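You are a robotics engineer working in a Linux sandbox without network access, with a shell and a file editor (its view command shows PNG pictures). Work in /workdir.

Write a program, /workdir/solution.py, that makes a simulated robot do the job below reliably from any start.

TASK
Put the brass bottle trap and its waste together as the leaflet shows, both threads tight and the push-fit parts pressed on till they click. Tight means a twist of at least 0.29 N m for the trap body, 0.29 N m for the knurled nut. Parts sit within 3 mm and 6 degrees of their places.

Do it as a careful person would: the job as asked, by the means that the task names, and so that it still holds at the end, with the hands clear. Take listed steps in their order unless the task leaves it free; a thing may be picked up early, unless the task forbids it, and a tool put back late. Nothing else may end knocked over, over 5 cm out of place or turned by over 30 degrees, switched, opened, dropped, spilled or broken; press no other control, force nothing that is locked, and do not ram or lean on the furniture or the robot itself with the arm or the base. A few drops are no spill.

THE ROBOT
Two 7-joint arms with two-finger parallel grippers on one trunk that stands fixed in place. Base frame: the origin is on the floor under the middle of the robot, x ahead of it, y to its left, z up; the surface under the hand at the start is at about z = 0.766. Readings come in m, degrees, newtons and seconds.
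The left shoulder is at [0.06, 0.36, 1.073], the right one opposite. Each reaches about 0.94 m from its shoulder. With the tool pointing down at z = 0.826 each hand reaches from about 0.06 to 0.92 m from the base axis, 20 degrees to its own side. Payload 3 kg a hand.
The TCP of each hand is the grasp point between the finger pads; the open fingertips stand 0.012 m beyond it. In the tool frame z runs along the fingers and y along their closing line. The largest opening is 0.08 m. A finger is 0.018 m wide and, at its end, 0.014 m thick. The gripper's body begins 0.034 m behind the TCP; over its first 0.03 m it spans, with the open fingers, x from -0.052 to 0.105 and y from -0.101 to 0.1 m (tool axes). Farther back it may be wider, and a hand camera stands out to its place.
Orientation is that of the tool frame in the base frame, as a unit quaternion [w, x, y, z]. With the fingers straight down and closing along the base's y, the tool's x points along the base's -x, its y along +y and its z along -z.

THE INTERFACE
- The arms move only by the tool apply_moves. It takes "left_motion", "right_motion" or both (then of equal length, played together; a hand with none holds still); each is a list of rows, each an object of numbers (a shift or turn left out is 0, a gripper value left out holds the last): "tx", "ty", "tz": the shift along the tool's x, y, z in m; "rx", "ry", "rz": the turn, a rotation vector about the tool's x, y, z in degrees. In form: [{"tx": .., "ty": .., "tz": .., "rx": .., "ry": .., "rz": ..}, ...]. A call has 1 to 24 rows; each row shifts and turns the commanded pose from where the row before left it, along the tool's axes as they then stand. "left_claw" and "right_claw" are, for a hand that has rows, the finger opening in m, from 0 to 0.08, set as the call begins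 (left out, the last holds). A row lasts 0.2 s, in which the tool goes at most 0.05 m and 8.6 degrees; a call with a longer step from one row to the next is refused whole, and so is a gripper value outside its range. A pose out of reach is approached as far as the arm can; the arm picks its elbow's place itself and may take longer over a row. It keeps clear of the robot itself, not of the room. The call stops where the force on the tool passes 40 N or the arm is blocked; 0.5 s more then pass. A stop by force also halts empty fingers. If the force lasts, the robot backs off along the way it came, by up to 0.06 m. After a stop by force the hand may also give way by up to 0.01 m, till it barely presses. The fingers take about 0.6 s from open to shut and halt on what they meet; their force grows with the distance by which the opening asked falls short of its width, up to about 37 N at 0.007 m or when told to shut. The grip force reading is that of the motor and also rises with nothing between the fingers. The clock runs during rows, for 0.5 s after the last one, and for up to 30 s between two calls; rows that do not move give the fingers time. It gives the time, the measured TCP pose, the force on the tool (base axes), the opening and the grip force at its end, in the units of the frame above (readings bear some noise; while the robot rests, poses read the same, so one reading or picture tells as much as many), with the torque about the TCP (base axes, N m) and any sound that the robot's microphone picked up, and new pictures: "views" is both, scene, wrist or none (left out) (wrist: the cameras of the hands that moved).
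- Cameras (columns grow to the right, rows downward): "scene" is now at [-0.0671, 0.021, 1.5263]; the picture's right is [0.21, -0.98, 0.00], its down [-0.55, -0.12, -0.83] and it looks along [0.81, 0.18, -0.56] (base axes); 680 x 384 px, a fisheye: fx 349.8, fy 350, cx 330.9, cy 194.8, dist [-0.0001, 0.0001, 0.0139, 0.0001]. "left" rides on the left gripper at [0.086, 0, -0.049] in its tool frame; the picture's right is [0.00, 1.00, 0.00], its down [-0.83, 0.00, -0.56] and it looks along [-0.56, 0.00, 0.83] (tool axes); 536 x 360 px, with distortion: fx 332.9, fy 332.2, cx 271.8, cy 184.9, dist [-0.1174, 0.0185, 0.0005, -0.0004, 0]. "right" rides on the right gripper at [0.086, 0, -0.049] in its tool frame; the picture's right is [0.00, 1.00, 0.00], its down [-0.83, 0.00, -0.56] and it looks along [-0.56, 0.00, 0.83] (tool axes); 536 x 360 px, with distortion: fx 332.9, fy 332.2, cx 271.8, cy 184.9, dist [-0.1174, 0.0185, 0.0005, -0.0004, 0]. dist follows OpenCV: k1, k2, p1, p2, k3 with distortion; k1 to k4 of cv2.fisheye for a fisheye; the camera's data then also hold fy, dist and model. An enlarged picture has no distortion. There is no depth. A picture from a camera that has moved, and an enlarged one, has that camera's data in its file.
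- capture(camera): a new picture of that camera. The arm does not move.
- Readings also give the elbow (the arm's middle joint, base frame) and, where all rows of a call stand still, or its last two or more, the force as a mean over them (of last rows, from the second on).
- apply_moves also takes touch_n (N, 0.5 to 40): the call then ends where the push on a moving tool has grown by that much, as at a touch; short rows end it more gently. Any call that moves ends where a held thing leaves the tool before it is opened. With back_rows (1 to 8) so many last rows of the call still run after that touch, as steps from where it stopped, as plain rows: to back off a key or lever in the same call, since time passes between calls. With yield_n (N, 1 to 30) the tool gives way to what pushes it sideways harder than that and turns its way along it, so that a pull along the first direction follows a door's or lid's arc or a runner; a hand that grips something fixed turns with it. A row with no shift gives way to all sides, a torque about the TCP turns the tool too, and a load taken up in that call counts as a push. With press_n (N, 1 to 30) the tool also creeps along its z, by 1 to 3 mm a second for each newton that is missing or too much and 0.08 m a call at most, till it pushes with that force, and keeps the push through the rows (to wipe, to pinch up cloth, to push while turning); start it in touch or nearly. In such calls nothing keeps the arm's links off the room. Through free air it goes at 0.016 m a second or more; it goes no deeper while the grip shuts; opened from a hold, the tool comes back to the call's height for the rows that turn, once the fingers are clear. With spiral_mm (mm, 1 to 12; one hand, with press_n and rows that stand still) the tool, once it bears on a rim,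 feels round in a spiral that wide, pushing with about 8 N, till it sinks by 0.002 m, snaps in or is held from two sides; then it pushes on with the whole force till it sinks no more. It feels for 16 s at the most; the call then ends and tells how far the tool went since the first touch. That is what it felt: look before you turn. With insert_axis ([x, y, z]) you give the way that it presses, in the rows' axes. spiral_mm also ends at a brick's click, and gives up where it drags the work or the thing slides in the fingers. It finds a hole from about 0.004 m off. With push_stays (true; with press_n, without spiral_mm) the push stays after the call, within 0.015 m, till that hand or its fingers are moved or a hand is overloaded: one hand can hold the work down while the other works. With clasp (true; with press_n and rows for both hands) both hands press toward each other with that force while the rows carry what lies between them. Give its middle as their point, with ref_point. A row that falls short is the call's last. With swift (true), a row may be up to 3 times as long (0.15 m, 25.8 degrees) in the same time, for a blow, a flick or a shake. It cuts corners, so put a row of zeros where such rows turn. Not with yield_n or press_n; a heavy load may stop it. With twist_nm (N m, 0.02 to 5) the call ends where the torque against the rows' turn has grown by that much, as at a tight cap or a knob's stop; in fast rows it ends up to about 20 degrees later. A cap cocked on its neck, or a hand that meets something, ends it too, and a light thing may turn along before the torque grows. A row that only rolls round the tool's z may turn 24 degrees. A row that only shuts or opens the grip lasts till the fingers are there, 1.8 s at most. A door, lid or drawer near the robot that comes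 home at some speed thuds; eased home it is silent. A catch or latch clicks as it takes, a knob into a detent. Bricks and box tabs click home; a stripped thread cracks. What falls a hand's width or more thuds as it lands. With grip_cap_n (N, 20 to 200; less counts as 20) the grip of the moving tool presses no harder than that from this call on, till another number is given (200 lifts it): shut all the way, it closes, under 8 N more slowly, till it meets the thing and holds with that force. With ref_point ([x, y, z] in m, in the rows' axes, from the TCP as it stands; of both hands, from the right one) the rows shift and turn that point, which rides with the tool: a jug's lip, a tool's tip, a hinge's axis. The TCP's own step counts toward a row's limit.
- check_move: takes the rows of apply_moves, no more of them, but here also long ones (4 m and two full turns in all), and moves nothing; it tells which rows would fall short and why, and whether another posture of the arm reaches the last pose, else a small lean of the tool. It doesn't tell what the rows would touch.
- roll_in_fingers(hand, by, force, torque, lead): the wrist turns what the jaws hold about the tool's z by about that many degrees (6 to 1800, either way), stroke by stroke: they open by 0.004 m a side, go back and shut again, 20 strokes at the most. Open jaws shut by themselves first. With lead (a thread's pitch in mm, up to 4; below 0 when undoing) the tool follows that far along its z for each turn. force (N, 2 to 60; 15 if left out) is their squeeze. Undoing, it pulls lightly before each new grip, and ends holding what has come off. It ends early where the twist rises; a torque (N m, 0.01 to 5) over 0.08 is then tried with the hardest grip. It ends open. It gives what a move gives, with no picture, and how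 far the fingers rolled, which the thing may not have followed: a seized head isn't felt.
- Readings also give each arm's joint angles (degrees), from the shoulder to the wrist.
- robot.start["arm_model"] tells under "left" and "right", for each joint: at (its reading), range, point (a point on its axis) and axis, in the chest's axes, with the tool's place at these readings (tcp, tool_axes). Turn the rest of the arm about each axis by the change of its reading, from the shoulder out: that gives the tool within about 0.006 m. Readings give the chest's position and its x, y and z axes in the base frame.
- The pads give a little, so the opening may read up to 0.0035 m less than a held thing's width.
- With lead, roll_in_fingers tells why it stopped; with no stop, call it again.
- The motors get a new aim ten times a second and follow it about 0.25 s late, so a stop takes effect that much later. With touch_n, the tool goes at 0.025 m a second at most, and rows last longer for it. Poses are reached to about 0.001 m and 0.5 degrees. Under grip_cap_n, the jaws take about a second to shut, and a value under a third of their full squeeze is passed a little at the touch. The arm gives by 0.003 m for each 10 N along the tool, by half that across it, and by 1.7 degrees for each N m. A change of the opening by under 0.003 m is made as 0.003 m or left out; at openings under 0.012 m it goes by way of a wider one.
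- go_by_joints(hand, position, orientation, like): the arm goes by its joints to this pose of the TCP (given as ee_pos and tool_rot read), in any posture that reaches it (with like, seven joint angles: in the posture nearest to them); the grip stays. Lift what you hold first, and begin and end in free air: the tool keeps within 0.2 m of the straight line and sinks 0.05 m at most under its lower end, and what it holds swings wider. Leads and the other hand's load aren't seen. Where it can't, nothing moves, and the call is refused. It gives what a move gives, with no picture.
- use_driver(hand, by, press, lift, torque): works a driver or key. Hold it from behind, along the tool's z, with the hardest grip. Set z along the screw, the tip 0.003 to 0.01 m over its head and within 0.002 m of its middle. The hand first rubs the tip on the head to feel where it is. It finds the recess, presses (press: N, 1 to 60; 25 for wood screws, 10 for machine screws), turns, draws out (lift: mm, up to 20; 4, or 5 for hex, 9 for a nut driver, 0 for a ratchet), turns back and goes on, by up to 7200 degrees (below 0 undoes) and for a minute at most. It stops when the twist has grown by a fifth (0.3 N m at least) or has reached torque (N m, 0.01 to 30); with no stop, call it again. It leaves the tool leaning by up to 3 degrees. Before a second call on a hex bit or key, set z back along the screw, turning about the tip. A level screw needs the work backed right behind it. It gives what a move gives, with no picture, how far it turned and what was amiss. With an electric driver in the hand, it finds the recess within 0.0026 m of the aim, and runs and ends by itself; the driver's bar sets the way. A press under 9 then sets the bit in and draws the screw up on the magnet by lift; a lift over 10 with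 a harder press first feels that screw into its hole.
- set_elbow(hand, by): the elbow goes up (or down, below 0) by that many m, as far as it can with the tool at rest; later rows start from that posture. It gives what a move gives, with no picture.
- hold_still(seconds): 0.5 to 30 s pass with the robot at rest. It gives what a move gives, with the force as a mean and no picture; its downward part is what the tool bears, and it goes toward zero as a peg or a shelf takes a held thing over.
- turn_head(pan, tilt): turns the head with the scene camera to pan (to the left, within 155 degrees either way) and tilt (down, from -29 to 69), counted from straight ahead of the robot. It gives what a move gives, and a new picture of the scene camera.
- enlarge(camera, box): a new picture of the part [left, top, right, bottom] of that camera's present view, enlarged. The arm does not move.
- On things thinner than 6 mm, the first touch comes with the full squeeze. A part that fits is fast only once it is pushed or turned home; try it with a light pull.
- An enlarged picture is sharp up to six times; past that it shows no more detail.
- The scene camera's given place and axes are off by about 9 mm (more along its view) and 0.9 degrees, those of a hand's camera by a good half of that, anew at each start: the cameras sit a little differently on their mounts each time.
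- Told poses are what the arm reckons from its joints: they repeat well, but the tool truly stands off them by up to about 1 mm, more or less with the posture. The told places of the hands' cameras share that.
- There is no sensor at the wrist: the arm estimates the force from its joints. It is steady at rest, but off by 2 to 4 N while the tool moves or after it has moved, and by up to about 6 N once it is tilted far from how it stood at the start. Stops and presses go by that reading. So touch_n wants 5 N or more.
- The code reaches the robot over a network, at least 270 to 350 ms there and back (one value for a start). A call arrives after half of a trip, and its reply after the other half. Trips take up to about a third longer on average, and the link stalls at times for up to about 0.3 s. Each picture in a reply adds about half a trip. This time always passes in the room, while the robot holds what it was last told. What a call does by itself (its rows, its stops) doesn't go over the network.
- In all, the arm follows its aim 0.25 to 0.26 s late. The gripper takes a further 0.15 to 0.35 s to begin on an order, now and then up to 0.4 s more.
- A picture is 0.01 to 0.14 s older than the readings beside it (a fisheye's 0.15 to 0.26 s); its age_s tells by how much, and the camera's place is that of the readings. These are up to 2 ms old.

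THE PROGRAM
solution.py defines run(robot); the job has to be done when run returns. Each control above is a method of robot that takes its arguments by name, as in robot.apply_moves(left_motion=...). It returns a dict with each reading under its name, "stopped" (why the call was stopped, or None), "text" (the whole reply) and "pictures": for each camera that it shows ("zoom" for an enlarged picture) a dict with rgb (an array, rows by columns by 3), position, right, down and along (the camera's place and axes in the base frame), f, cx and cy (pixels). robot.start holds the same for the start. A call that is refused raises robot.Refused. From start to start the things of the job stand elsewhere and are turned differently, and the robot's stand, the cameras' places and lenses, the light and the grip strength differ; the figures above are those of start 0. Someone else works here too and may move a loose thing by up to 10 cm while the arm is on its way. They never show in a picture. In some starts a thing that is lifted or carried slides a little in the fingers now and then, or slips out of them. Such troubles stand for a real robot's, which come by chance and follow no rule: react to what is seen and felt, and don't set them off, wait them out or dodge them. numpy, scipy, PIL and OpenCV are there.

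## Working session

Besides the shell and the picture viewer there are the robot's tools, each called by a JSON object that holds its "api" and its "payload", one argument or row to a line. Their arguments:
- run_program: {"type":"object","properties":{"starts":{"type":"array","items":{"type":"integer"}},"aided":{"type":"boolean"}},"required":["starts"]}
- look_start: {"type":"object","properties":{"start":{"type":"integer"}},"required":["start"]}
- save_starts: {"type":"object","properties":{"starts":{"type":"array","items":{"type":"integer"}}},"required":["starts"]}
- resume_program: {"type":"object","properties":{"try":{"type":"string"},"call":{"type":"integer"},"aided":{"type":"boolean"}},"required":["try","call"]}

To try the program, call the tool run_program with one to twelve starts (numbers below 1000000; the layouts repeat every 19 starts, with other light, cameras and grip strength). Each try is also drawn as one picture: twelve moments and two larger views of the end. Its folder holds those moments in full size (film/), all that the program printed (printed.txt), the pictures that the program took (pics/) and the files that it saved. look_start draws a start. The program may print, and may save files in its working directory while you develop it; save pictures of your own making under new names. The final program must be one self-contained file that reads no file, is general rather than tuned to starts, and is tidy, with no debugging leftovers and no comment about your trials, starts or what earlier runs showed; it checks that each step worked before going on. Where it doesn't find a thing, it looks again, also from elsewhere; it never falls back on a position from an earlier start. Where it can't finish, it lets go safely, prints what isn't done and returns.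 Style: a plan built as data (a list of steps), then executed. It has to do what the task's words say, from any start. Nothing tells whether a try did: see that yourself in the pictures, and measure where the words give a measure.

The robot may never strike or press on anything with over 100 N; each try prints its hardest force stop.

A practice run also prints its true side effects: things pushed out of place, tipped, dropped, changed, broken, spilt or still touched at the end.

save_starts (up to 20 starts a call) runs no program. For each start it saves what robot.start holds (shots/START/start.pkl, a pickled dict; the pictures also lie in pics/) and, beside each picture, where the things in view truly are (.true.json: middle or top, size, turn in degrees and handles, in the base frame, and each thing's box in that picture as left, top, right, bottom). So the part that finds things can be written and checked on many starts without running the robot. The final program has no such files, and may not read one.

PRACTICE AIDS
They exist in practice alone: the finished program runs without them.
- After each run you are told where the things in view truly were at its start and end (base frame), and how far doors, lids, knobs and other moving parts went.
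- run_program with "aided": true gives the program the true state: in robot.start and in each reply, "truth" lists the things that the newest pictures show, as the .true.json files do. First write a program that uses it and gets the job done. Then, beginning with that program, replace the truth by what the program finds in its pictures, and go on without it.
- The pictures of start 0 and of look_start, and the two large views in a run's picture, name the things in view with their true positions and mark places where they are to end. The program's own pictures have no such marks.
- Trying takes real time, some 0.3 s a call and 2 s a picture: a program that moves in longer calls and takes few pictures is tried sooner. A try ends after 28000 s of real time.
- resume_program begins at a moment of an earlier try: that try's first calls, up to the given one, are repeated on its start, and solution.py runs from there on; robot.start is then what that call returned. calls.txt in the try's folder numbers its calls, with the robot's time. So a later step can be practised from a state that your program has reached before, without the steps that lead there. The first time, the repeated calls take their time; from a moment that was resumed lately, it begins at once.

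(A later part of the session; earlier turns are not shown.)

```bash
cd /workdir; ls; wc -l src/*.py; cat src/build.sh; cat src/a_head.py src/b_parts.py
```

```text
__pycache__
dev
pics
runs
shots
solution.py
src
start0
survey.py
   73 src/a_head.py
  196 src/b_parts.py
  282 src/c_vision.py
  262 src/d_room.py
  141 src/e_hand.py
  280 src/f_job.py
  411 src/g_fit.py
  103 src/h_screw.py
   95 src/i_plan.py
 1843 total
#!/bin/bash
# build.sh [dev files...] -> /workdir/solution.py
cd /workdir; cat src/[a-i]_*.py > solution.py
for f in "$@"; do echo >> solution.py; cat dev/$f >> solution.py; done
python3 -m py_compile solution.py && wc -l solution.py
"""Put the brass bottle trap and its waste together as the leaflet shows.

The job is the list PLAN at the end of this file. Every part is found by fitting its
outline to the camera pictures, and every arm pose is checked for reach and clearance
before the arm goes there. Lengths are in m unless marked mm, angles are in degrees,
and a pose is a 4 x 4 matrix in the base frame.
"""
import itertools
from contextlib import suppress
from dataclasses import dataclass, replace

import cv2
import numpy as np
from scipy.optimize import least_squares
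from scipy.spatial.transform import Rotation

MM = 0.001
X, Y, Z = np.eye(3)


class Trouble(Exception):
    """A step did not work; it may be tried again."""


# ---------------------------------------------------------------- poses

def shift(offset):
    pose = np.eye(4)
    pose[:3, 3] = offset
    return pose


def turn(rotation, about=(0, 0, 0)):
    """The turn by a rotation vector about a point."""
    pose = np.eye(4)
    pose[:3, :3] = Rotation.from_rotvec(rotation, degrees=True).as_matrix()
    pose[:3, 3] = about - pose[:3, :3] @ about
    return pose


def apply(pose, points):
    return (points.reshape(-1, 3) @ pose[:3, :3].T + pose[:3, 3]).reshape(points.shape)


def inverse(pose):
    return np.linalg.inv(pose)


def unit(vector):
    return vector / np.linalg.norm(vector, axis=-1, keepdims=True)


def rotation_of(pose):
    return Rotation.from_matrix(pose[:3, :3]).as_rotvec(degrees=True)


def lean_of(pose):
    return np.degrees(np.arccos(np.clip(pose[2, 2], -1, 1)))


def heading_of(vector):
    return np.degrees(np.arctan2(vector[1], vector[0]))


def wrapped(angle):
    return (angle + 180) % 360 - 180


def tool_pose(position, yaw=0.0, tilt=0.0):
    """Fingers down and the camera behind them; a tilt swings the fingers forward."""
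    return shift(position) @ turn(Z * yaw) @ turn(Y * (180 - tilt))


# ---------------------------------------------------------------- the parts

def circle(radius, step):
    """Directions to points that lie a step apart on a circle."""
    angle = np.arange(0, 2 * np.pi, step / radius)
    return np.array([np.cos(angle), np.sin(angle), 0 * angle]).T


class Turned:
    """A round solid, from its section: (radius, height[, chamfer]) in mm, anticlockwise."""

    def __init__(self, section, lines=()):
        corners = np.array([corner[:2] for corner in section], float)
        points = []
        for i, corner in enumerate(corners):
            back, on = corners[i - 1] - corner, corners[(i + 1) % len(corners)] - corner
            chamfer = section[i][2] if len(section[i]) > 2 else 0.5
            if chamfer and corner[0] and back[0] * on[1] < back[1] * on[0]:
                points += [corner + chamfer * unit(back), corner + chamfer * unit(on)]
            else:
                points.append(corner)
        points = np.array(points)
        self.section = points * MM
        self.circles = [c * MM for c in np.array([*points, *lines]) if c[0]]
        self.radius, self.height = self.section.max(axis=0)
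        self.centre, self.reach = Z * self.height / 2, np.hypot(self.radius, self.height / 2)
        mask = np.zeros((int(self.height * 1e4) + 200, int(self.radius * 1e4) + 100), np.uint8)
        cv2.fillPoly(mask, [np.round(points * 10 + [0, 100]).astype(np.int32)], 1)
        self.mask = cv2.erode(mask, np.ones((3, 3))).astype(bool)
        self.field = cv2.distanceTransform(1 - mask, cv2.DIST_L2, 5) * MM / 10

    def cells(self, points):
        """The nearest cells of the section's grid, and how far off that grid the points are."""
        across = np.sqrt(points[..., 0] ** 2 + points[..., 1] ** 2) * 1e4 + 0.5
        up = points[..., 2] * 1e4 + 100.5
        columns, rows = np.minimum(across, self.mask.shape[1] - 1), np.clip(up, 0, len(self.mask) - 1)
        return (rows.astype(int), columns.astype(int)), (across - columns, up - rows)

    def holds(self, points):
        return self.mask[self.cells(points)[0]]

    def distance(self, points):
        cells, (across, up) = self.cells(points)
        return np.sqrt(self.field[cells] ** 2 + (across ** 2 + up ** 2) * (MM / 10) ** 2)

    def skin(self, step):
        """Points all over its surface."""
        circles = []
        for one, other in zip(self.section, np.roll(self.section, -1, axis=0)):
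            count = int(np.linalg.norm(other - one) / step + 0.8)
            circles += [one + (other - one) * (i + 0.5) / count for i in range(count)]
        return np.vstack([circle(radius, step) * radius + Z * height
                          for radius, height in circles if radius])

    def edges(self, eye, step):
        """Points on the circles and on the flanks seen from eye, with their tangents."""
        points, tangents = [], []
        for radius, height in self.circles:
            ways = circle(radius, step)
            points.append(ways * radius + Z * height)
            tangents.append(ways[:, [1, 0, 2]] * [-1, 1, 0])
        for (radius, low), (other, high) in zip(self.section, np.roll(self.section, -1, axis=0)):
            if radius == other and high > low + step and np.hypot(*eye[:2]) > radius > 0:
                heights = np.arange(low + step / 2, high, step / 2)[:, None]
                for side in (1, -1):
                    angle = np.arctan2(eye[1], eye[0]) + side * np.arccos(radius / np.hypot(*eye[:2]))
                    points.append(radius * (np.cos(angle) * X + np.sin(angle) * Y) + heights * Z)
                    tangents.append(np.ones_like(heights) * Z)
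        return np.vstack(points), np.vstack(tangents)


class Block:
    """A box, from its extents along x, y and z in mm."""

    def __init__(self, *extents):
        self.low, self.high = np.array(extents).T * MM
        self.centre, self.reach = (self.low + self.high) / 2, np.linalg.norm(self.high - self.low) / 2

    def holds(self, points):
        return ((points > self.low) & (points < self.high - MM / 5)).all(axis=-1)

    def distance(self, points):
        beyond = np.maximum(self.low - points, points - self.high)
        return np.linalg.norm(np.maximum(beyond, 0), axis=-1) + np.minimum(beyond.max(axis=-1), 0)

    def skin(self, step):
        """Points all over its surface."""
        ticks = [np.linspace(a, b, int((b - a) / step) + 2) for a, b in zip(self.low, self.high)]
        points = np.array(list(itertools.product(*ticks)))
        return points[((points == self.low) | (points == self.high)).any(axis=1)]

    def edges(self, eye, step):
        """Points on the edges of its top face, with their tangents."""
        points, tangents = [], []
        for axis, way in enumerate((X, Y)):
            along = np.arange(0, self.high[axis] - self.low[axis], step)[:, None]
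            points += [self.high - along * way, np.r_[self.low[:2], self.high[2]] + along * way]
            tangents += [np.ones_like(along) * way] * 2
        return np.vstack(points), np.vstack(tangents)


@dataclass(eq=False)
class Part:
    """A part of the kit. Its frame has the origin in its foot and z along its axis. Sizes in mm."""
    name: str
    shape: Turned
    colour: str
    seat: float = 0         # height of its foot over the board in the finished trap
    pinch: float = 0        # height at which the fingers take it
    width: float = 0        # its width there
    tips: float = 0         # height under which the fingertips may not reach
    wall: float = 0         # for a soft ring, which is taken by its wall: the wall's radius
    ledge: tuple = (0, 0)   # to press it down: the fingers' opening and the height they bear on
    pedestal: float = 0     # height of the pedestal it is laid out on
    rests: tuple = ()       # leans at which it can come to rest other than upright
    props: tuple = ()       # further leans at which it may come to lie after a fall
    reversible: bool = False
    extras: tuple = ()      # pieces that are not round about its axis, each a shape and a pose

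    def solids(self, pose):
        return [(self.shape, pose)] + [(shape, pose @ place) for shape, place in self.extras]

    def middle(self, pose):
        return apply(pose, self.shape.centre)

    def resting(self, lean, heading):
        """Its pose when it lies on the plane z = 0 with its middle over the origin."""
        pose = turn(Z * heading) @ turn(Y * lean) @ shift(-self.shape.centre)
        return shift(-Z * self.lowest(pose)) @ pose

    def rim(self):
        """The inner and the outer radius of its wall at the top."""
        radii = self.shape.section[self.shape.section[:, 1] > self.shape.height - 3.5 * MM, 0]
        return radii.min(), radii.max()

    def core(self):
        """Points on a circle through the middle of that wall."""
        return circle(1, np.pi / 18) * np.mean(self.rim()) + Z * (self.shape.height - 3 * MM)

    def lowest(self, pose):
        return pose[2, 3] + (self.shape.section @ [-np.hypot(*pose[:2, 2]), pose[2, 2]]).min()

    def highest(self, pose):
        return pose[2, 3] + (self.shape.section @ [np.hypot(*pose[:2, 2]), pose[2, 2]]).max()


def ring(inner, outer, height, mouth=0.9):
    return Turned([(inner, 0, mouth), (outer, 0), (outer, height), (inner, height)])


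RING_PROPS = 12, 24, 36, 50, 65, 80
STAND = Block((-55, 55), (-55, 55), (0, 9.8))
BOTTLE = Part(
    "bottle", Turned([(0, 9.8), (32.6, 9.8, 0), (32.6, 26.5), (26.7, 26.5), (26.7, 66.2), (21, 66.2),
                      (21, 72.5), (21.7, 72.5, 0), (21.7, 83), (18.8, 83, 1), (18.8, 26, 0), (0, 26)],
                     lines=[(26.7, 61.8), (18.8, 65.4)]),
    "brass", extras=[(STAND, np.eye(4))])
BLACK_SEAL = Part(
    "black seal", ring(22.3, 26.7, 5), "dark",
    seat=66, pinch=4, width=4.9, tips=2.8, wall=23.6, ledge=(45.4, 5), pedestal=8, props=RING_PROPS)
BODY = Part(
    "trap body", Turned([(22.3, 0), (26.7, 0), (26.7, 52), (20.4, 52), (20.4, 66), (16.2, 66, 1.3),
                         (16.2, 12, 0), (22.3, 12)], lines=[(26.7, 13), (26.7, 48.5)]),
    "brass", seat=71, pinch=61, width=40.8, tips=54.5, ledge=(28, 66),
    extras=[(ring(13, 15.5, 36, 0.5), shift([0.0215, 0, 0.0315]) @ turn(Y * 90))])
TUBE = Part(
    "inlet tube", Turned([(15, 0, 0), (15.7, 0, 0.3), (15.7, 110, 0.3), (15, 110, 0)]), "brass",
    seat=93, pinch=100, width=31.4, tips=70, ledge=(18, 110), rests=(90,), reversible=True)
WASHER = Part(
    "blue washer", ring(16.3, 20.1, 6.8, 0.8), "blue",
    seat=137, pinch=4, width=39.4, tips=0.8, ledge=(33.4, 7), pedestal=8, props=RING_PROPS)
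NUT = Part(
    "knurled nut", Turned([(20.9, 0), (24.7, 0), (24.7, 19), (16.3, 19, 0.9), (16.3, 16, 0),
                           (20.9, 16)]),
    "brass", seat=128, pinch=11, width=49.4, tips=3.5, ledge=(36, 19), rests=(90,))
WASTE = Part(
    "waste body", Turned([(16.2, 0), (19.3, 0), (19.3, 40), (28.7, 40), (28.7, 44), (19.6, 44),
                          (19.6, 50), (16.7, 50, 0.7), (16.7, 38), (9.7, 38), (9.7, 16, 0), (16.2, 16)],
                         lines=[(19.3, 16), (19.3, 18.5)]),
    "brass", seat=187, pinch=42, width=57.4, tips=28, ledge=(24, 50), rests=(77,))
WHITE_SEAL = Part(
    "white seal", ring(20.1, 28.7, 6), "white",
    seat=231, pinch=5, width=8.9, tips=2.8, wall=23.6, ledge=(42, 6), pedestal=8, props=RING_PROPS)
FLANGE = Part(
    "flange", Turned([(13.7, 0), (16.4, 0), (16.4, 12), (28.7, 12), (28.7, 18, 1), (13.7, 18, 1)]),
    "brass", seat=225, pinch=15, width=57.4, tips=6, ledge=(28, 18), rests=(44,))
CATCHER = Part(
    "hair catcher", Turned([(0, 0), (13.2, 0), (13.2, 14), (11.5, 14, 0), (11.5, 2), (6, 2), (6, 36),
                            (0, 36)]),
    "dark", seat=225, pinch=31, width=12, tips=21, ledge=(0, 36), rests=(108,))
DOME = Part(
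    "dome", Turned([(6.4, 0), (10.4, 0), (10.4, 10), (27.2, 10), (27.2, 14.5, 0), (0, 17), (0, 10),
                    (6.4, 10)]),
    "brass", seat=251, pinch=12, width=53.8, tips=3, ledge=(0, 17), rests=(31,))
```

```bash
cd /workdir; cat src/c_vision.py
```

```text
# ---------------------------------------------------------------- seeing

BINS = 12
# A colour is a range of blue over red (1 for grey) and a range of brightness (1 for the median).
COLOURS = {"brass": ((0, 0.5), (0, 9)), "blue": ((1.5, 99), (0, 9)),
           "white": ((0.8, 1.25), (1.1, 9)), "dark": ((0.7, 1.5), (0, 0.7))}
# On the trap the parts mirror and shade each other.
COLOURS_ON_TRAP = {"brass": ((0, 0.8), (0, 9)), "blue": ((1.5, 99), (0, 9)),
                   "white": ((0.8, 1.25), (0.7, 9)), "dark": ((0.65, 1.5), (0, 0.65))}


class View:
    """An enlarged picture, with the pose of its camera and that camera's blue over red for grey."""

    def __init__(self, picture, correction, grey):
        self.rgb = picture["rgb"]
        self.grey = grey
        self.told = camera_pose(picture)
        self.camera = self.told @ correction
        self.f = picture["f"]
        self.centre = np.array([picture["cx"], picture["cy"]])
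        self.size = np.array(self.rgb.shape[1::-1])
        self.maps = {}

    @property
    def eye(self):
        return self.camera[:3, 3]

    def project(self, points):
        local = apply(inverse(self.camera), points)
        return self.centre + self.f * local[..., :2] / np.maximum(local[..., 2:], MM)

    def shows(self, points):
        pixels = self.project(points)
        return ((pixels > 2) & (pixels < self.size - 3)).all(axis=-1)

    def coloured(self, colour, table=COLOURS):
        """The mask of the pixels of a colour."""
        image = cv2.GaussianBlur(self.rgb.astype(np.float32) + 3, (0, 0), 1)
        tint, light = image[..., 2] / image[..., 0] / self.grey, image[..., 0] / np.median(image[..., 0])
        (cold, warm), (dim, bright) = table[colour]
        return ((tint > cold) & (tint < warm) & (light > dim) & (light < bright)).astype(np.uint8)

    def share(self, mask, points):
        """The share of the points (along the last axis but one) that fall on the mask."""
        pixels = np.clip(np.round(self.project(points)), 0, self.size - 1).astype(int)
        return (mask[pixels[..., 1], pixels[..., 0]] * self.shows(points)).sum(axis=-1) / max(1, points.shape[-2])

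    def blank(self, mask, solids):
        """Clear the mask where the solids stand."""
        for shape, pose in solids:
            pixels = self.project(apply(pose, shape.skin(shape.reach / 8)))
            cv2.fillConvexPoly(mask, cv2.convexHull(np.clip(pixels, -2e4, 2e4).astype(np.int32)), 0)

    def edge_maps(self, blur):
        """For each edge direction, how clearly each pixel shows such an edge; stacked."""
        if blur not in self.maps:
            image = cv2.GaussianBlur(np.log(self.rgb.astype(np.float32) + 25), (0, 0), blur)
            gx, gy = cv2.Sobel(image, -1, 1, 0) / 8, cv2.Sobel(image, -1, 0, 1) / 8
            xx, xy, yy = (gx * gx).sum(2), (gx * gy).sum(2), (gy * gy).sum(2)
            energy = xx + yy + 1e-9
            weight = 255 * np.sqrt(energy) / (np.sqrt(energy) + 0.024 / blur ** 0.8)
            angles = np.arange(BINS) * np.pi / BINS
            self.maps[blur] = np.vstack([
                cv2.convertScaleAbs(weight * cv2.pow((c * c * xx + 2 * c * s * xy + s * s * yy) / energy, 6))
                for c, s in np.c_[np.cos(angles), np.sin(angles)].astype(np.float32)])
        return self.maps[blur]

    def agreement(self, pixels, normals, blur):
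        """How well each of several outlines (rows of pixels) lies on edges, from 0 to 1."""
        layer = np.round(np.arctan2(normals[:, 1], normals[:, 0]) * BINS / np.pi) % BINS
        height = len(self.rgb)
        rows = np.clip(pixels[..., 1], 0, height - 1) + (layer * height).astype(np.float32)
        return np.concatenate([
            cv2.remap(self.edge_maps(blur), np.ascontiguousarray(pixels[i:i + 30000, :, 0]),
                      rows[i:i + 30000], cv2.INTER_LINEAR).mean(axis=1) / 255
            for i in range(0, len(rows), 30000)])


def camera_pose(picture):
    pose = shift(picture["position"])
    axes = np.array([picture["right"], picture["down"], picture["along"]]).T
    pose[:3, :3] = Rotation.from_matrix(axes).as_matrix()
    return pose


def unhidden(view, points, solids):
    """Which of the points none of the solids hides from the camera."""
    seen = np.ones(len(points), bool)
    for shape, pose in solids:
        local = apply(inverse(pose), points)
        ways = unit(apply(inverse(pose), view.eye) - local)
        nearest = ((shape.centre - local) * ways).sum(axis=1)
        chord = shape.reach ** 2 + nearest ** 2 - ((shape.centre - local) ** 2).sum(axis=1)
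        for offset in (0, 1.2 * MM, 0.6 * MM, 1.8 * MM):
            rays = seen & (chord > 0)
            first = np.maximum(nearest[rays] - np.sqrt(chord[rays]), 0.5 * MM) + offset
            steps = (first + np.arange(0, 2 * shape.reach, 2.4 * MM)[:, None]).astype(np.float32)
            probes = local[rays].T.astype(np.float32)[:, None] + steps * ways[rays].T.astype(np.float32)[:, None]
            seen[rays] = ~shape.holds(np.moveaxis(probes, 0, -1)).any(axis=0)
    return seen


def outline(view, part, pose, blockers, gap):
    """The part's visible edge points, about gap pixels apart, and their normals in the picture."""
    step = gap * np.linalg.norm(part.middle(pose) - view.eye) / view.f
    points, tangents = [], []
    for shape, place in part.solids(pose):
        local, ways = shape.edges(apply(inverse(place), view.eye), step)
        points.append(apply(place, local))
        tangents.append(ways @ place[:3, :3].T)
    points, tangents = np.vstack(points), np.vstack(tangents)
    seen = view.shows(points)
    seen[seen] = unhidden(view, points[seen], part.solids(pose) + list(blockers))
    points, tangents = points[seen], tangents[seen]
    ways = view.project(points + 1e-4 * tangents) - view.project(points)
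    return points, unit(ways[:, ::-1] * [-1, 1] + 1e-9)


def slide(way, span):
    """A freedom of a fit: a shift along a direction, by up to span either way."""
    return np.r_[way, 0, 0, 0], span


def swing(axis, span, lever=np.zeros(3)):
    """A freedom of a fit: a turn about an axis, from which a lever leads to the part's middle."""
    return np.r_[np.cross(np.radians(axis), lever), axis], span


def level(span):
    return [slide(X, span), slide(Y, span)]


def leaning(pose, span):
    return [swing(pose[:3, 0], span), swing(pose[:3, 1], span)]


def search(view, part, pose, freedoms, blur, blockers=(), rounds=0):
    """The best pose on a grid over the freedoms, then refined in so many rounds; with its score."""
    points, normals = outline(view, part, pose, blockers, 3 + 1.5 * blur)
    if len(points) < 25:
        return 0.0, pose
    twists = np.array([twist for twist, _ in freedoms])
    middle = part.middle(pose)
    speeds = twists[:, None, :3] + np.cross(np.radians(twists[:, None, 3:]), points - middle)
    pixels = view.project(points)
    slopes = (view.project(points + 1e-5 * speeds) - pixels) / 1e-5
    steps = 0.9 * blur / np.sqrt(((slopes * normals).sum(axis=2) ** 2).mean(axis=1) + 1e-6)
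    counts = [int(span / step + 0.5) for (_, span), step in zip(freedoms, steps)]
    grid = np.stack(np.meshgrid(*[np.arange(-n, n + 1) for n in counts]), -1).reshape(-1, len(counts))
    around = np.array(list(itertools.product((0, -1, 1), repeat=len(counts))))
    limits = np.array([span for _, span in freedoms]) + 2 * steps
    flat = slopes.reshape(len(counts), -1).astype(np.float32)
    best = np.zeros(len(counts))
    for _ in range(rounds + 1):
        trials = np.clip(best + grid * steps, -limits, limits)
        moved = (trials.astype(np.float32) @ flat).reshape(len(trials), -1, 2) + pixels.astype(np.float32)
        scores = view.agreement(moved, normals, blur) - 0.015 * ((trials / limits) ** 2).sum(axis=1)
        if not grid[scores.argmax()].any() or grid is not around:
            steps = steps / 2
        best, grid = trials[scores.argmax()], around
    twist = best @ twists
    return float(scores.max()), shift(twist[:3]) @ turn(twist[3:], middle) @ pose


def scale_of(view, part, point):
    """Half the size of the part at a point, in pixels."""
    return view.f * part.shape.reach / np.linalg.norm(point - view.eye)


def blurs_for(view, part, point):
    scale = scale_of(view, part, point)
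    return (4, 2) if scale > 80 else (2,) if scale > 40 else (1.2,)


def fit(view, part, pose, freedoms, blockers=()):
    """Fit the part's outline to the picture, from coarse to fine. Gives the score and the pose."""
    for blur in blurs_for(view, part, part.middle(pose)):
        _, pose = search(view, part, pose, freedoms, blur, blockers, rounds=6)
        freedoms = [(twist, span / 6) for twist, span in freedoms]
    return search(view, part, pose, freedoms, 1.2, blockers, rounds=10)


def better(likely, possible):
    """Of two fits the likely one, unless the other is clearly better."""
    return possible if possible[0] > likely[0] + 0.06 else likely


def evidence(view, part, score, pose, blockers=()):
    """How much speaks for a fit: one that accounts for more edges counts for more."""
    return (score - 0.25) * len(outline(view, part, pose, blockers, 6)[0])


def coverage(view, part, poses, mask, blockers):
    """For each pose, the share of the part's surface in sight that falls on the mask."""
    skin = part.shape.skin(0.003)
    skin = skin[::len(skin) // (50 if len(poses) > 1 else 500) + 1]
    points = np.vstack([apply(pose, skin) for pose in poses])
    seen = view.shows(points) & unhidden(view, points, blockers + (part.solids(poses[0]) if len(poses) == 1 else []))
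    on = view.share(mask, points[:, None]) * seen
    return on.reshape(len(poses), -1).sum(axis=1) / (seen.reshape(len(poses), -1).sum(axis=1) + len(skin) / 20)


def scan(view, part, spots, mask, leans):
    """Fits of the part, at rest with one of the leans, at those spots where the mask suits it."""
    gaps = cv2.distanceTransform(1 - mask, cv2.DIST_L2, 3)
    middles = spots + Z * part.shape.height / 3
    spots = spots[view.share(gaps < scale_of(view, part, spots.mean(axis=0)), middles[:, None]) > 0]
    if not len(spots):
        return []
    rough, skin = [], np.vstack([apply(pose, shape.skin(part.shape.reach / 6))
                                 for shape, pose in part.solids(np.eye(4)) if shape is not STAND])
    for lean in leans:
        for heading in range(0, 360, 20) if lean or part.extras else [0]:
            rest = part.resting(lean, heading)
            sample = shift(spots.mean(axis=0)) @ rest
            seen = apply(rest, skin[unhidden(view, apply(sample, skin), part.solids(sample))])
            seen = seen[::len(seen) // 30 + 1]
            fills = view.share(gaps < 1.5, spots[:, None] + seen[::5])
            fills[fills > 0.3] = view.share(gaps < 1.5, spots[fills > 0.3, None] + seen)
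            for i in peaks(spots, fills):
                blur = blurs_for(view, part, spots[i])[0]
                score, pose = search(view, part, shift(spots[i]) @ rest, level(0.008), blur)
                if score * fills[i] > 0.25:
                    rough.append((evidence(view, part, score * fills[i], pose), pose, fills[i]))
    hits = []
    for _, pose, fill in unlike(part, rough, 8, 0.02, 35):
        score, pose = fit(view, part, pose, lying_freely(part, pose, 0.004))
        hits.append((score * fill ** 0.5, pose))
    return sorted(hits, key=lambda hit: -evidence(view, part, *hit))


def unlike(part, hits, count, distance, angle):
    """The best few of the hits (each a score, then a pose) of which no two are alike."""
    best = []
    for hit in sorted(hits, key=lambda hit: -hit[0]):
        if len(best) < count and not any(agree(part, hit[1], other[1], distance, angle) for other in best):
            best.append(hit)
    return best


def agree(part, one, other, distance, angle=11):
    """Whether two poses of a part are alike."""
    ways = (0, 2) if part.extras else (2,)
    return (np.linalg.norm(part.middle(one) - part.middle(other)) < distance
            and all(one[:3, way] @ other[:3, way] > np.cos(np.radians(angle)) for way in ways))


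def lying_freely(part, pose, span):
    """The freedoms of a part that rests on a level surface."""
    return level(span) + ([swing(Z, 12)] if lean_of(pose) > 10 or part.extras else [])


def peaks(spots, fills):
    """The indices of the best filled spots, well apart from each other."""
    fills = fills.copy()
    while fills.max() > 0.6:
        best = fills.argmax()
        fills[np.linalg.norm(spots - spots[best], axis=1) < 0.03] = 0
        yield best


def calibrate(sightings, guess):
    """A camera's error on its mount and the place of a point, from sightings of that point.

    A sighting is the told pose of the camera and where the point was seen in its frame.
    """
    def correction(unknowns):
        return shift(unknowns[:3] * MM) @ turn(unknowns[3:6])

    def misses(unknowns):
        point = guess + unknowns[6:] * MM
        rows = [unknowns[:3] / 30, unknowns[3:6] / 3]
        for told, seen in sightings:
            miss = (apply(inverse(told @ correction(unknowns)), point) - seen) / MM
            rows.append(miss - 0.7 * unit(seen) * (miss @ unit(seen)))
        return np.concatenate(rows)

    result = least_squares(misses, np.zeros(9))
    return correction(result.x), guess + result.x[6:] * MM, abs(result.fun[6:]).max() * MM
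```

```bash
cd /workdir; cat src/f_job.py
```

```text
# ---------------------------------------------------------------- the work

GOOD_FIT = 0.48
HEAD_POSES = (0, 48), (25, 45), (-25, 45), (0, 32), (0, 62)
# Views of the bottle that tell a hand camera's error: yaw, shift toward the robot, height.
CALIBRATION_VIEWS = (0, 0.05, 0.215), (-60, 0, 0.165), (60, 0, 0.165), (0, 0, 0.12)
YAWS = range(-180, 180, 10)
HOVER = 35  # mm over the trap at which a held part is measured
TILTS = 0, 15, -15, 30, -30, 45, -45, 60, -60, 68, -68, 78, -78, 90, -90


class Bench:
    """Getting about and finding things."""

    def __init__(self, robot):
        self.robot = robot
        self.sounds = []
        self.hands = [Hand(robot, side, self.sounds) for side in ("left", "right")]
        self.hand = self.hands[0]
        self.head = Camera(robot, "scene")
        self.head_pose = None
        self.room = None
        self.misses = []
        self.fallen = set()

    def choose(self, options, opening, snug=(), hands=None):
        """Make the hand that is best for one of the options the working one; give that option."""
        best = None
        for hand in hands or sorted(self.hands, key=lambda hand: hand is not self.hand):
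            limit = best.cost - 0.4 if best else np.inf
            option = best_option(self.room, hand.arm, options, hand_balls(opening), snug, limit)
            if option:
                best, chosen = option, hand
        if best is None:
            raise Trouble("neither hand can get there")
        self.hand = chosen
        return best

    def cross(self, hand, goal, joints):
        """Take a hand to a pose by a clear route, if there is one."""
        routes = clear_routes(self.room, hand.arm, hand.joints, hand.pose, goal, joints, hand.balls())
        for up, over, posture in routes[:4]:
            if not np.allclose(up, hand.pose):
                hand.glide(up)
            try:
                hand.swing_to(over, posture)
            except self.robot.Refused:
                continue
            if not np.allclose(over, goal):
                hand.glide(goal)
            return True
        return False

    def park(self, hand):
        if np.linalg.norm((hand.pose - hand.rest)[:3, 3]) < 0.01:
            return
        if self.room is None:
            hand.glide(hand.rest)
            return
        joints = hand.arm.solve(hand.rest[None], hand.arm.seeds[1:2], 40)[0][0]
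        for _ in range(4):
            if self.cross(hand, hand.rest, joints):
                return
            self.edge_away(hand)
        raise Trouble(f"the {hand.side} hand finds no way back")

    def edge_away(self, hand):
        """Move a hand a little, whichever way gives it the most room."""
        paths = np.array([[shift(way * length) @ hand.pose for length in (0.02, 0.04)]
                          for way in (-hand.pose[:3, 2], Z, X, -X, Y, -Y)])
        postures, reached = hand.arm.follow(paths, np.tile(hand.joints, (len(paths), 1)))
        gaps = self.room.gaps(hand.arm, postures, hand.balls()).min(axis=1)
        hand.glide(paths[np.where(reached, gaps, -1).argmax(), -1], touch_n=12)

    def park_both(self):
        for hand in self.hands:
            self.park(hand)

    def gets_to(self, option):
        """Take the working hand to the beginning of an option, with the other one out of the way."""
        self.park(self.hands[self.hand is self.hands[0]])
        for make_room in self.park, self.edge_away, self.edge_away:
            if self.cross(self.hand, option.path[0], option.joints):
                return True
            make_room(self.hand)
        return self.cross(self.hand, option.path[0], option.joints)

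    def travel(self, option):
        if not self.gets_to(option):
            raise Trouble("there is no clear way")

    def look_down_on(self, point, height=0.08, yaw=0):
        """Take a hand over a point, so that its camera sees it."""
        options = [Option(abs(wrapped(turned - yaw)) / 90 + abs(tilt) / 30,
                          [tool_pose(point, turned, tilt) @ shift(-Z * height)])
                   for turned in YAWS for tilt in (0, 20, -20)]
        self.travel(self.choose(options, 0.08))

    def find_kit(self):
        """Find the bottle in its stand with the head camera."""
        self.park_both()
        spots = np.mgrid[0.25:1.0:0.006, -0.7:0.7:0.006, 0:1].reshape(3, -1).T
        spots[:, 2] = COUNTER_HEIGHT - COUNTER.high[2]
        for pan, tilt in HEAD_POSES:
            self.turn_head(pan, tilt)
            view = self.head.look(self.head_pose, apply(self.head_pose, circle(1, 0.3) * 0.48 + Z))
            for score, pose in scan(view, BOTTLE, spots, view.coloured("brass"), [0])[:1]:
                if score > 0.4:
                    self.room = Room(shift(pose[:3, 3]))
                    return
        raise Trouble("the bottle is nowhere to be seen")

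    def turn_head(self, pan, tilt):
        reply = self.robot.turn_head(pan=float(pan), tilt=float(tilt))
        self.head_pose = camera_pose(reply["pictures"]["scene"])

    def measure_kit(self):
        """Measure the bottle's place and each hand camera's error; the height comes from a touch."""
        for hand in self.hands[::-1]:
            views = [self.view_bottle(hand, *where) for where in CALIBRATION_VIEWS]
            for span in (0.02, 0.004):
                self.calibrate_from(hand, views, span)
        lift = self.touch_bottle()
        self.room.kit = shift(Z * lift) @ self.room.kit
        for hand in self.hands:
            hand.camera.correction = shift(hand.mount[:3, :3].T @ Z * -lift) @ hand.camera.correction

    def view_bottle(self, hand, yaw, back, height):
        room = self.room
        inward = unit(apply(inverse(room.kit), hand.arm.points[0]) * [1, 1, 0])
        options = [Option(abs(turned) / 60 + pull / 0.04,
                          [room.kit @ tool_pose(Z * height - X * back + inward * pull, yaw + turned)])
                   for turned in (0, 20, -20) for pull in (0, 0.02, 0.04, 0.06)]
        self.travel(self.choose(options, 0.08, hands=[hand]))
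        view = hand.look(BOTTLE.middle(room.kit), 0.065 + back)
        if back:
            score, room.kit = fit(view, BOTTLE, room.kit, level(back))
            if score < 0.3:
                raise Trouble("the hand camera does not see the bottle")
        return view

    def calibrate_from(self, hand, views, span):
        room, sightings, headings = self.room, [], []
        middle = BOTTLE.middle(room.kit)
        for view in views:
            view.camera = view.told @ hand.camera.correction
            freedoms = level(span) + [slide(unit(middle - view.eye), 0.7 * span), swing(Z, 300 * span)]
            _, pose = fit(view, BOTTLE, room.kit, freedoms)
            sightings.append((view.told, apply(inverse(view.camera), BOTTLE.middle(pose))))
            headings.append(heading_of(pose[:3, 0]))
        correction, point, miss = calibrate(sightings, middle)
        if miss > span:
            raise Trouble("the views of the bottle disagree")
        hand.camera.correction = shift(hand.mount[:3, :3].T @ Z * (point - middle)[2]) @ correction
        room.kit = shift([*point[:2], room.kit[2, 3]]) @ turn(Z * np.median(headings))

    def touch_bottle(self):
        """Feel the bottle's rim with the fingertips; tell how much higher it is than thought."""
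        rim = BOTTLE.shape.height + FINGERTIP
        options = [Option(abs(yaw) / 90, [self.room.kit @ tool_pose(Z * (rim + 0.02), yaw)]) for yaw in YAWS]
        self.travel(self.choose(options, 0.03))
        self.hand.open(0.03)
        above = self.hand.pose
        touched = self.hand.feel(shift(-Z * 0.045) @ above, 6)
        height = self.hand.measured[2, 3] - 0.4 * MM
        self.hand.glide(above)
        if not touched:
            raise Trouble("the bottle's rim was not felt")
        return height - rim - self.room.kit[2, 3]

    def find_parts(self):
        self.survey(self.overview(), LOOSE_PARTS)

    def overview(self):
        """The head camera's pictures of the four quarters of the work place, set right by the bottle."""
        self.park_both()
        spots = self.room.spots()[::7]
        way = spots.mean(axis=0) - self.head_pose[:3, 3]
        self.turn_head(heading_of(way), 90 - np.degrees(np.arccos(-unit(way)[2])))
        offsets = (spots - self.room.kit[:3, 3] + [0.06, 0.025, 0])[:, :2]
        quarters = [spots[(offsets * side > -0.06).all(axis=1)] for side in itertools.product((1, -1), repeat=2)]
        views = [self.head.look(self.head_pose, np.vstack([quarter, quarter + Z * 0.1])) for quarter in quarters]
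        score, pose = fit(views[0], BOTTLE, self.room.kit, level(0.05), self.room.stack(but=BOTTLE))
        for view in views if score > 0.35 else ():
            view.camera = shift((self.room.kit - pose)[:3, 3]) @ view.camera
        return views

    def survey(self, views, parts):
        """Note where the parts are: the best fits go first, and no two share a place in a picture."""
        room, hits, spots = self.room, [], self.room.spots()
        free = {view: np.ones(view.rgb.shape[:2], np.uint8) for view in views}
        for view in views:
            view.blank(free[view], [(part.shape, room.pose_of(part)) for part in room.fitted])
            for part in parts:
                room.loose.pop(part, None)
                mask = view.coloured(part.colour) * free[view]
                for score, pose in self.scan_for(view, part, spots, mask):
                    score -= 0.15 * sum(other is part and agree(part, pose, missed, 0.02, 35)
                                        for other, missed in self.misses)
                    hits.append((view, part, score, pose))
        for view, part, score, pose in sorted(hits, key=lambda hit: -evidence(*hit)):
            skin = apply(pose, part.shape.skin(0.005))
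            if score > 0.33 and part not in room.loose and view.share(free[view], skin) > 0.5:
                room.loose[part] = pose
                for other in views:
                    other.blank(free[other], part.solids(pose))

    def scan_for(self, view, part, spots, mask):
        """Fits of a loose part as it is laid out, or as it may lie after a fall."""
        if part in self.fallen:
            return scan(view, part, spots, mask, (0, *part.rests, *part.props[1::2]))
        return scan(view, part, spots + Z * part.pedestal * MM, mask, (0, *part.rests))

    def find(self, part):
        """Look for a part with the head camera and, failing that, with the hands all round."""
        alike = [other for other in LOOSE_PARTS if other.colour == part.colour and other not in self.room.fitted]
        self.survey(self.overview(), alike)
        for x, y, yaw in (0.05, -0.08, 70), (0.05, 0.1, -70), (0, -0.26, 0), (-0.2, -0.2, 0), (-0.2, 0.15, 0):
            if part in self.room.loose:
                return
            known = dict(self.room.loose)
            spot = apply(self.room.kit, np.array([x, y, 0]))
            self.look_down_on(spot, 0.28, yaw)
            self.survey([self.hand.look(spot, 0.3)], [part])
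            self.room.loose.update(known)
        if part not in self.room.loose:
            raise Trouble("it is nowhere to be seen")

    def examine(self, part):
        """Fit a loose part anew in a close picture; forget its place if it is not there."""
        room, hand = self.room, self.hand
        guess = room.loose.pop(part)
        view = hand.look(part.middle(guess), part.shape.reach + 0.025 + 0.02 * bool(part.extras))
        blockers = hand.solids() + room.stack()

        def freed(score, pose):
            """A fit that takes no surface for granted, if that is clearly better."""
            depth = slide(unit(part.middle(pose) - view.eye), 0.014)
            free = fit(view, part, pose, level(0.003) + [depth] + leaning(pose, 8), blockers)
            unfit = room.rise_of(part, free[1]) < -2 * MM or agree(part, pose, free[1], 0.0035, 4)
            return (score, pose) if unfit else better((score, pose), free)

        aloft = room.rise_of(part, guess) > 0.012
        freedoms = level(0.004) + leaning(guess, 12) if aloft else lying_freely(part, guess, 0.02)
        hits = [freed(*fit(view, part, guess, freedoms, blockers))]
        if hits[0][0] < GOOD_FIT + 0.07 * (not aloft) or part.extras:
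            spots = room.spots()
            spots = spots[np.linalg.norm((spots - part.middle(guess))[:, :2], axis=1) < 0.04]
            hits += [freed(*fit(view, part, pose, lying_freely(part, pose, 0.004), blockers))
                     for _, pose in self.scan_for(view, part, spots, view.coloured(part.colour))[:3]]
        score, pose = max(hits, key=lambda hit: evidence(view, part, *hit, blockers))
        if score < GOOD_FIT or any(np.linalg.norm(other.middle(place) - part.middle(pose)) < 0.02
                                   for other, place in room.loose.items()):
            self.misses.append((part, guess))
            return None
        room.loose[part] = pose
        return pose

    def look_again_at(self, part):
        """Examine a loose part from above; forget its place if no hand gets over it."""
        pose = self.room.loose[part]
        try:
            self.look_down_on(part.middle(pose), 0.14 + part.shape.height / 2)
        except Trouble:
            self.misses.append((part, self.room.loose.pop(part)))
        else:
            self.examine(part)

    def locate_trap(self, view, part):
        """Set the trap's axis by a close picture: first by all of the trap, then by one of its parts."""
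        room, pose = self.room, self.room.pose_of(part)
        others, hand = room.stack(but=part), self.hand.solids()
        trap = replace(part, extras=[(shape, inverse(pose) @ place) for shape, place in room.stack()])
        score, seen = fit(view, trap, pose, level(0.004), hand)
        if score > 0.33 + 0.025 * np.linalg.norm((seen - pose)[:3, 3]) / MM:
            score, closer = search(view, part, seen, level(0.0006), 1.2, hand + others, rounds=8)
            seen = closer if score > 0.4 and agree(part, seen, closer, 1.3 * MM) else seen
            room.kit = shift((seen - pose)[:3, 3]) @ room.kit
```

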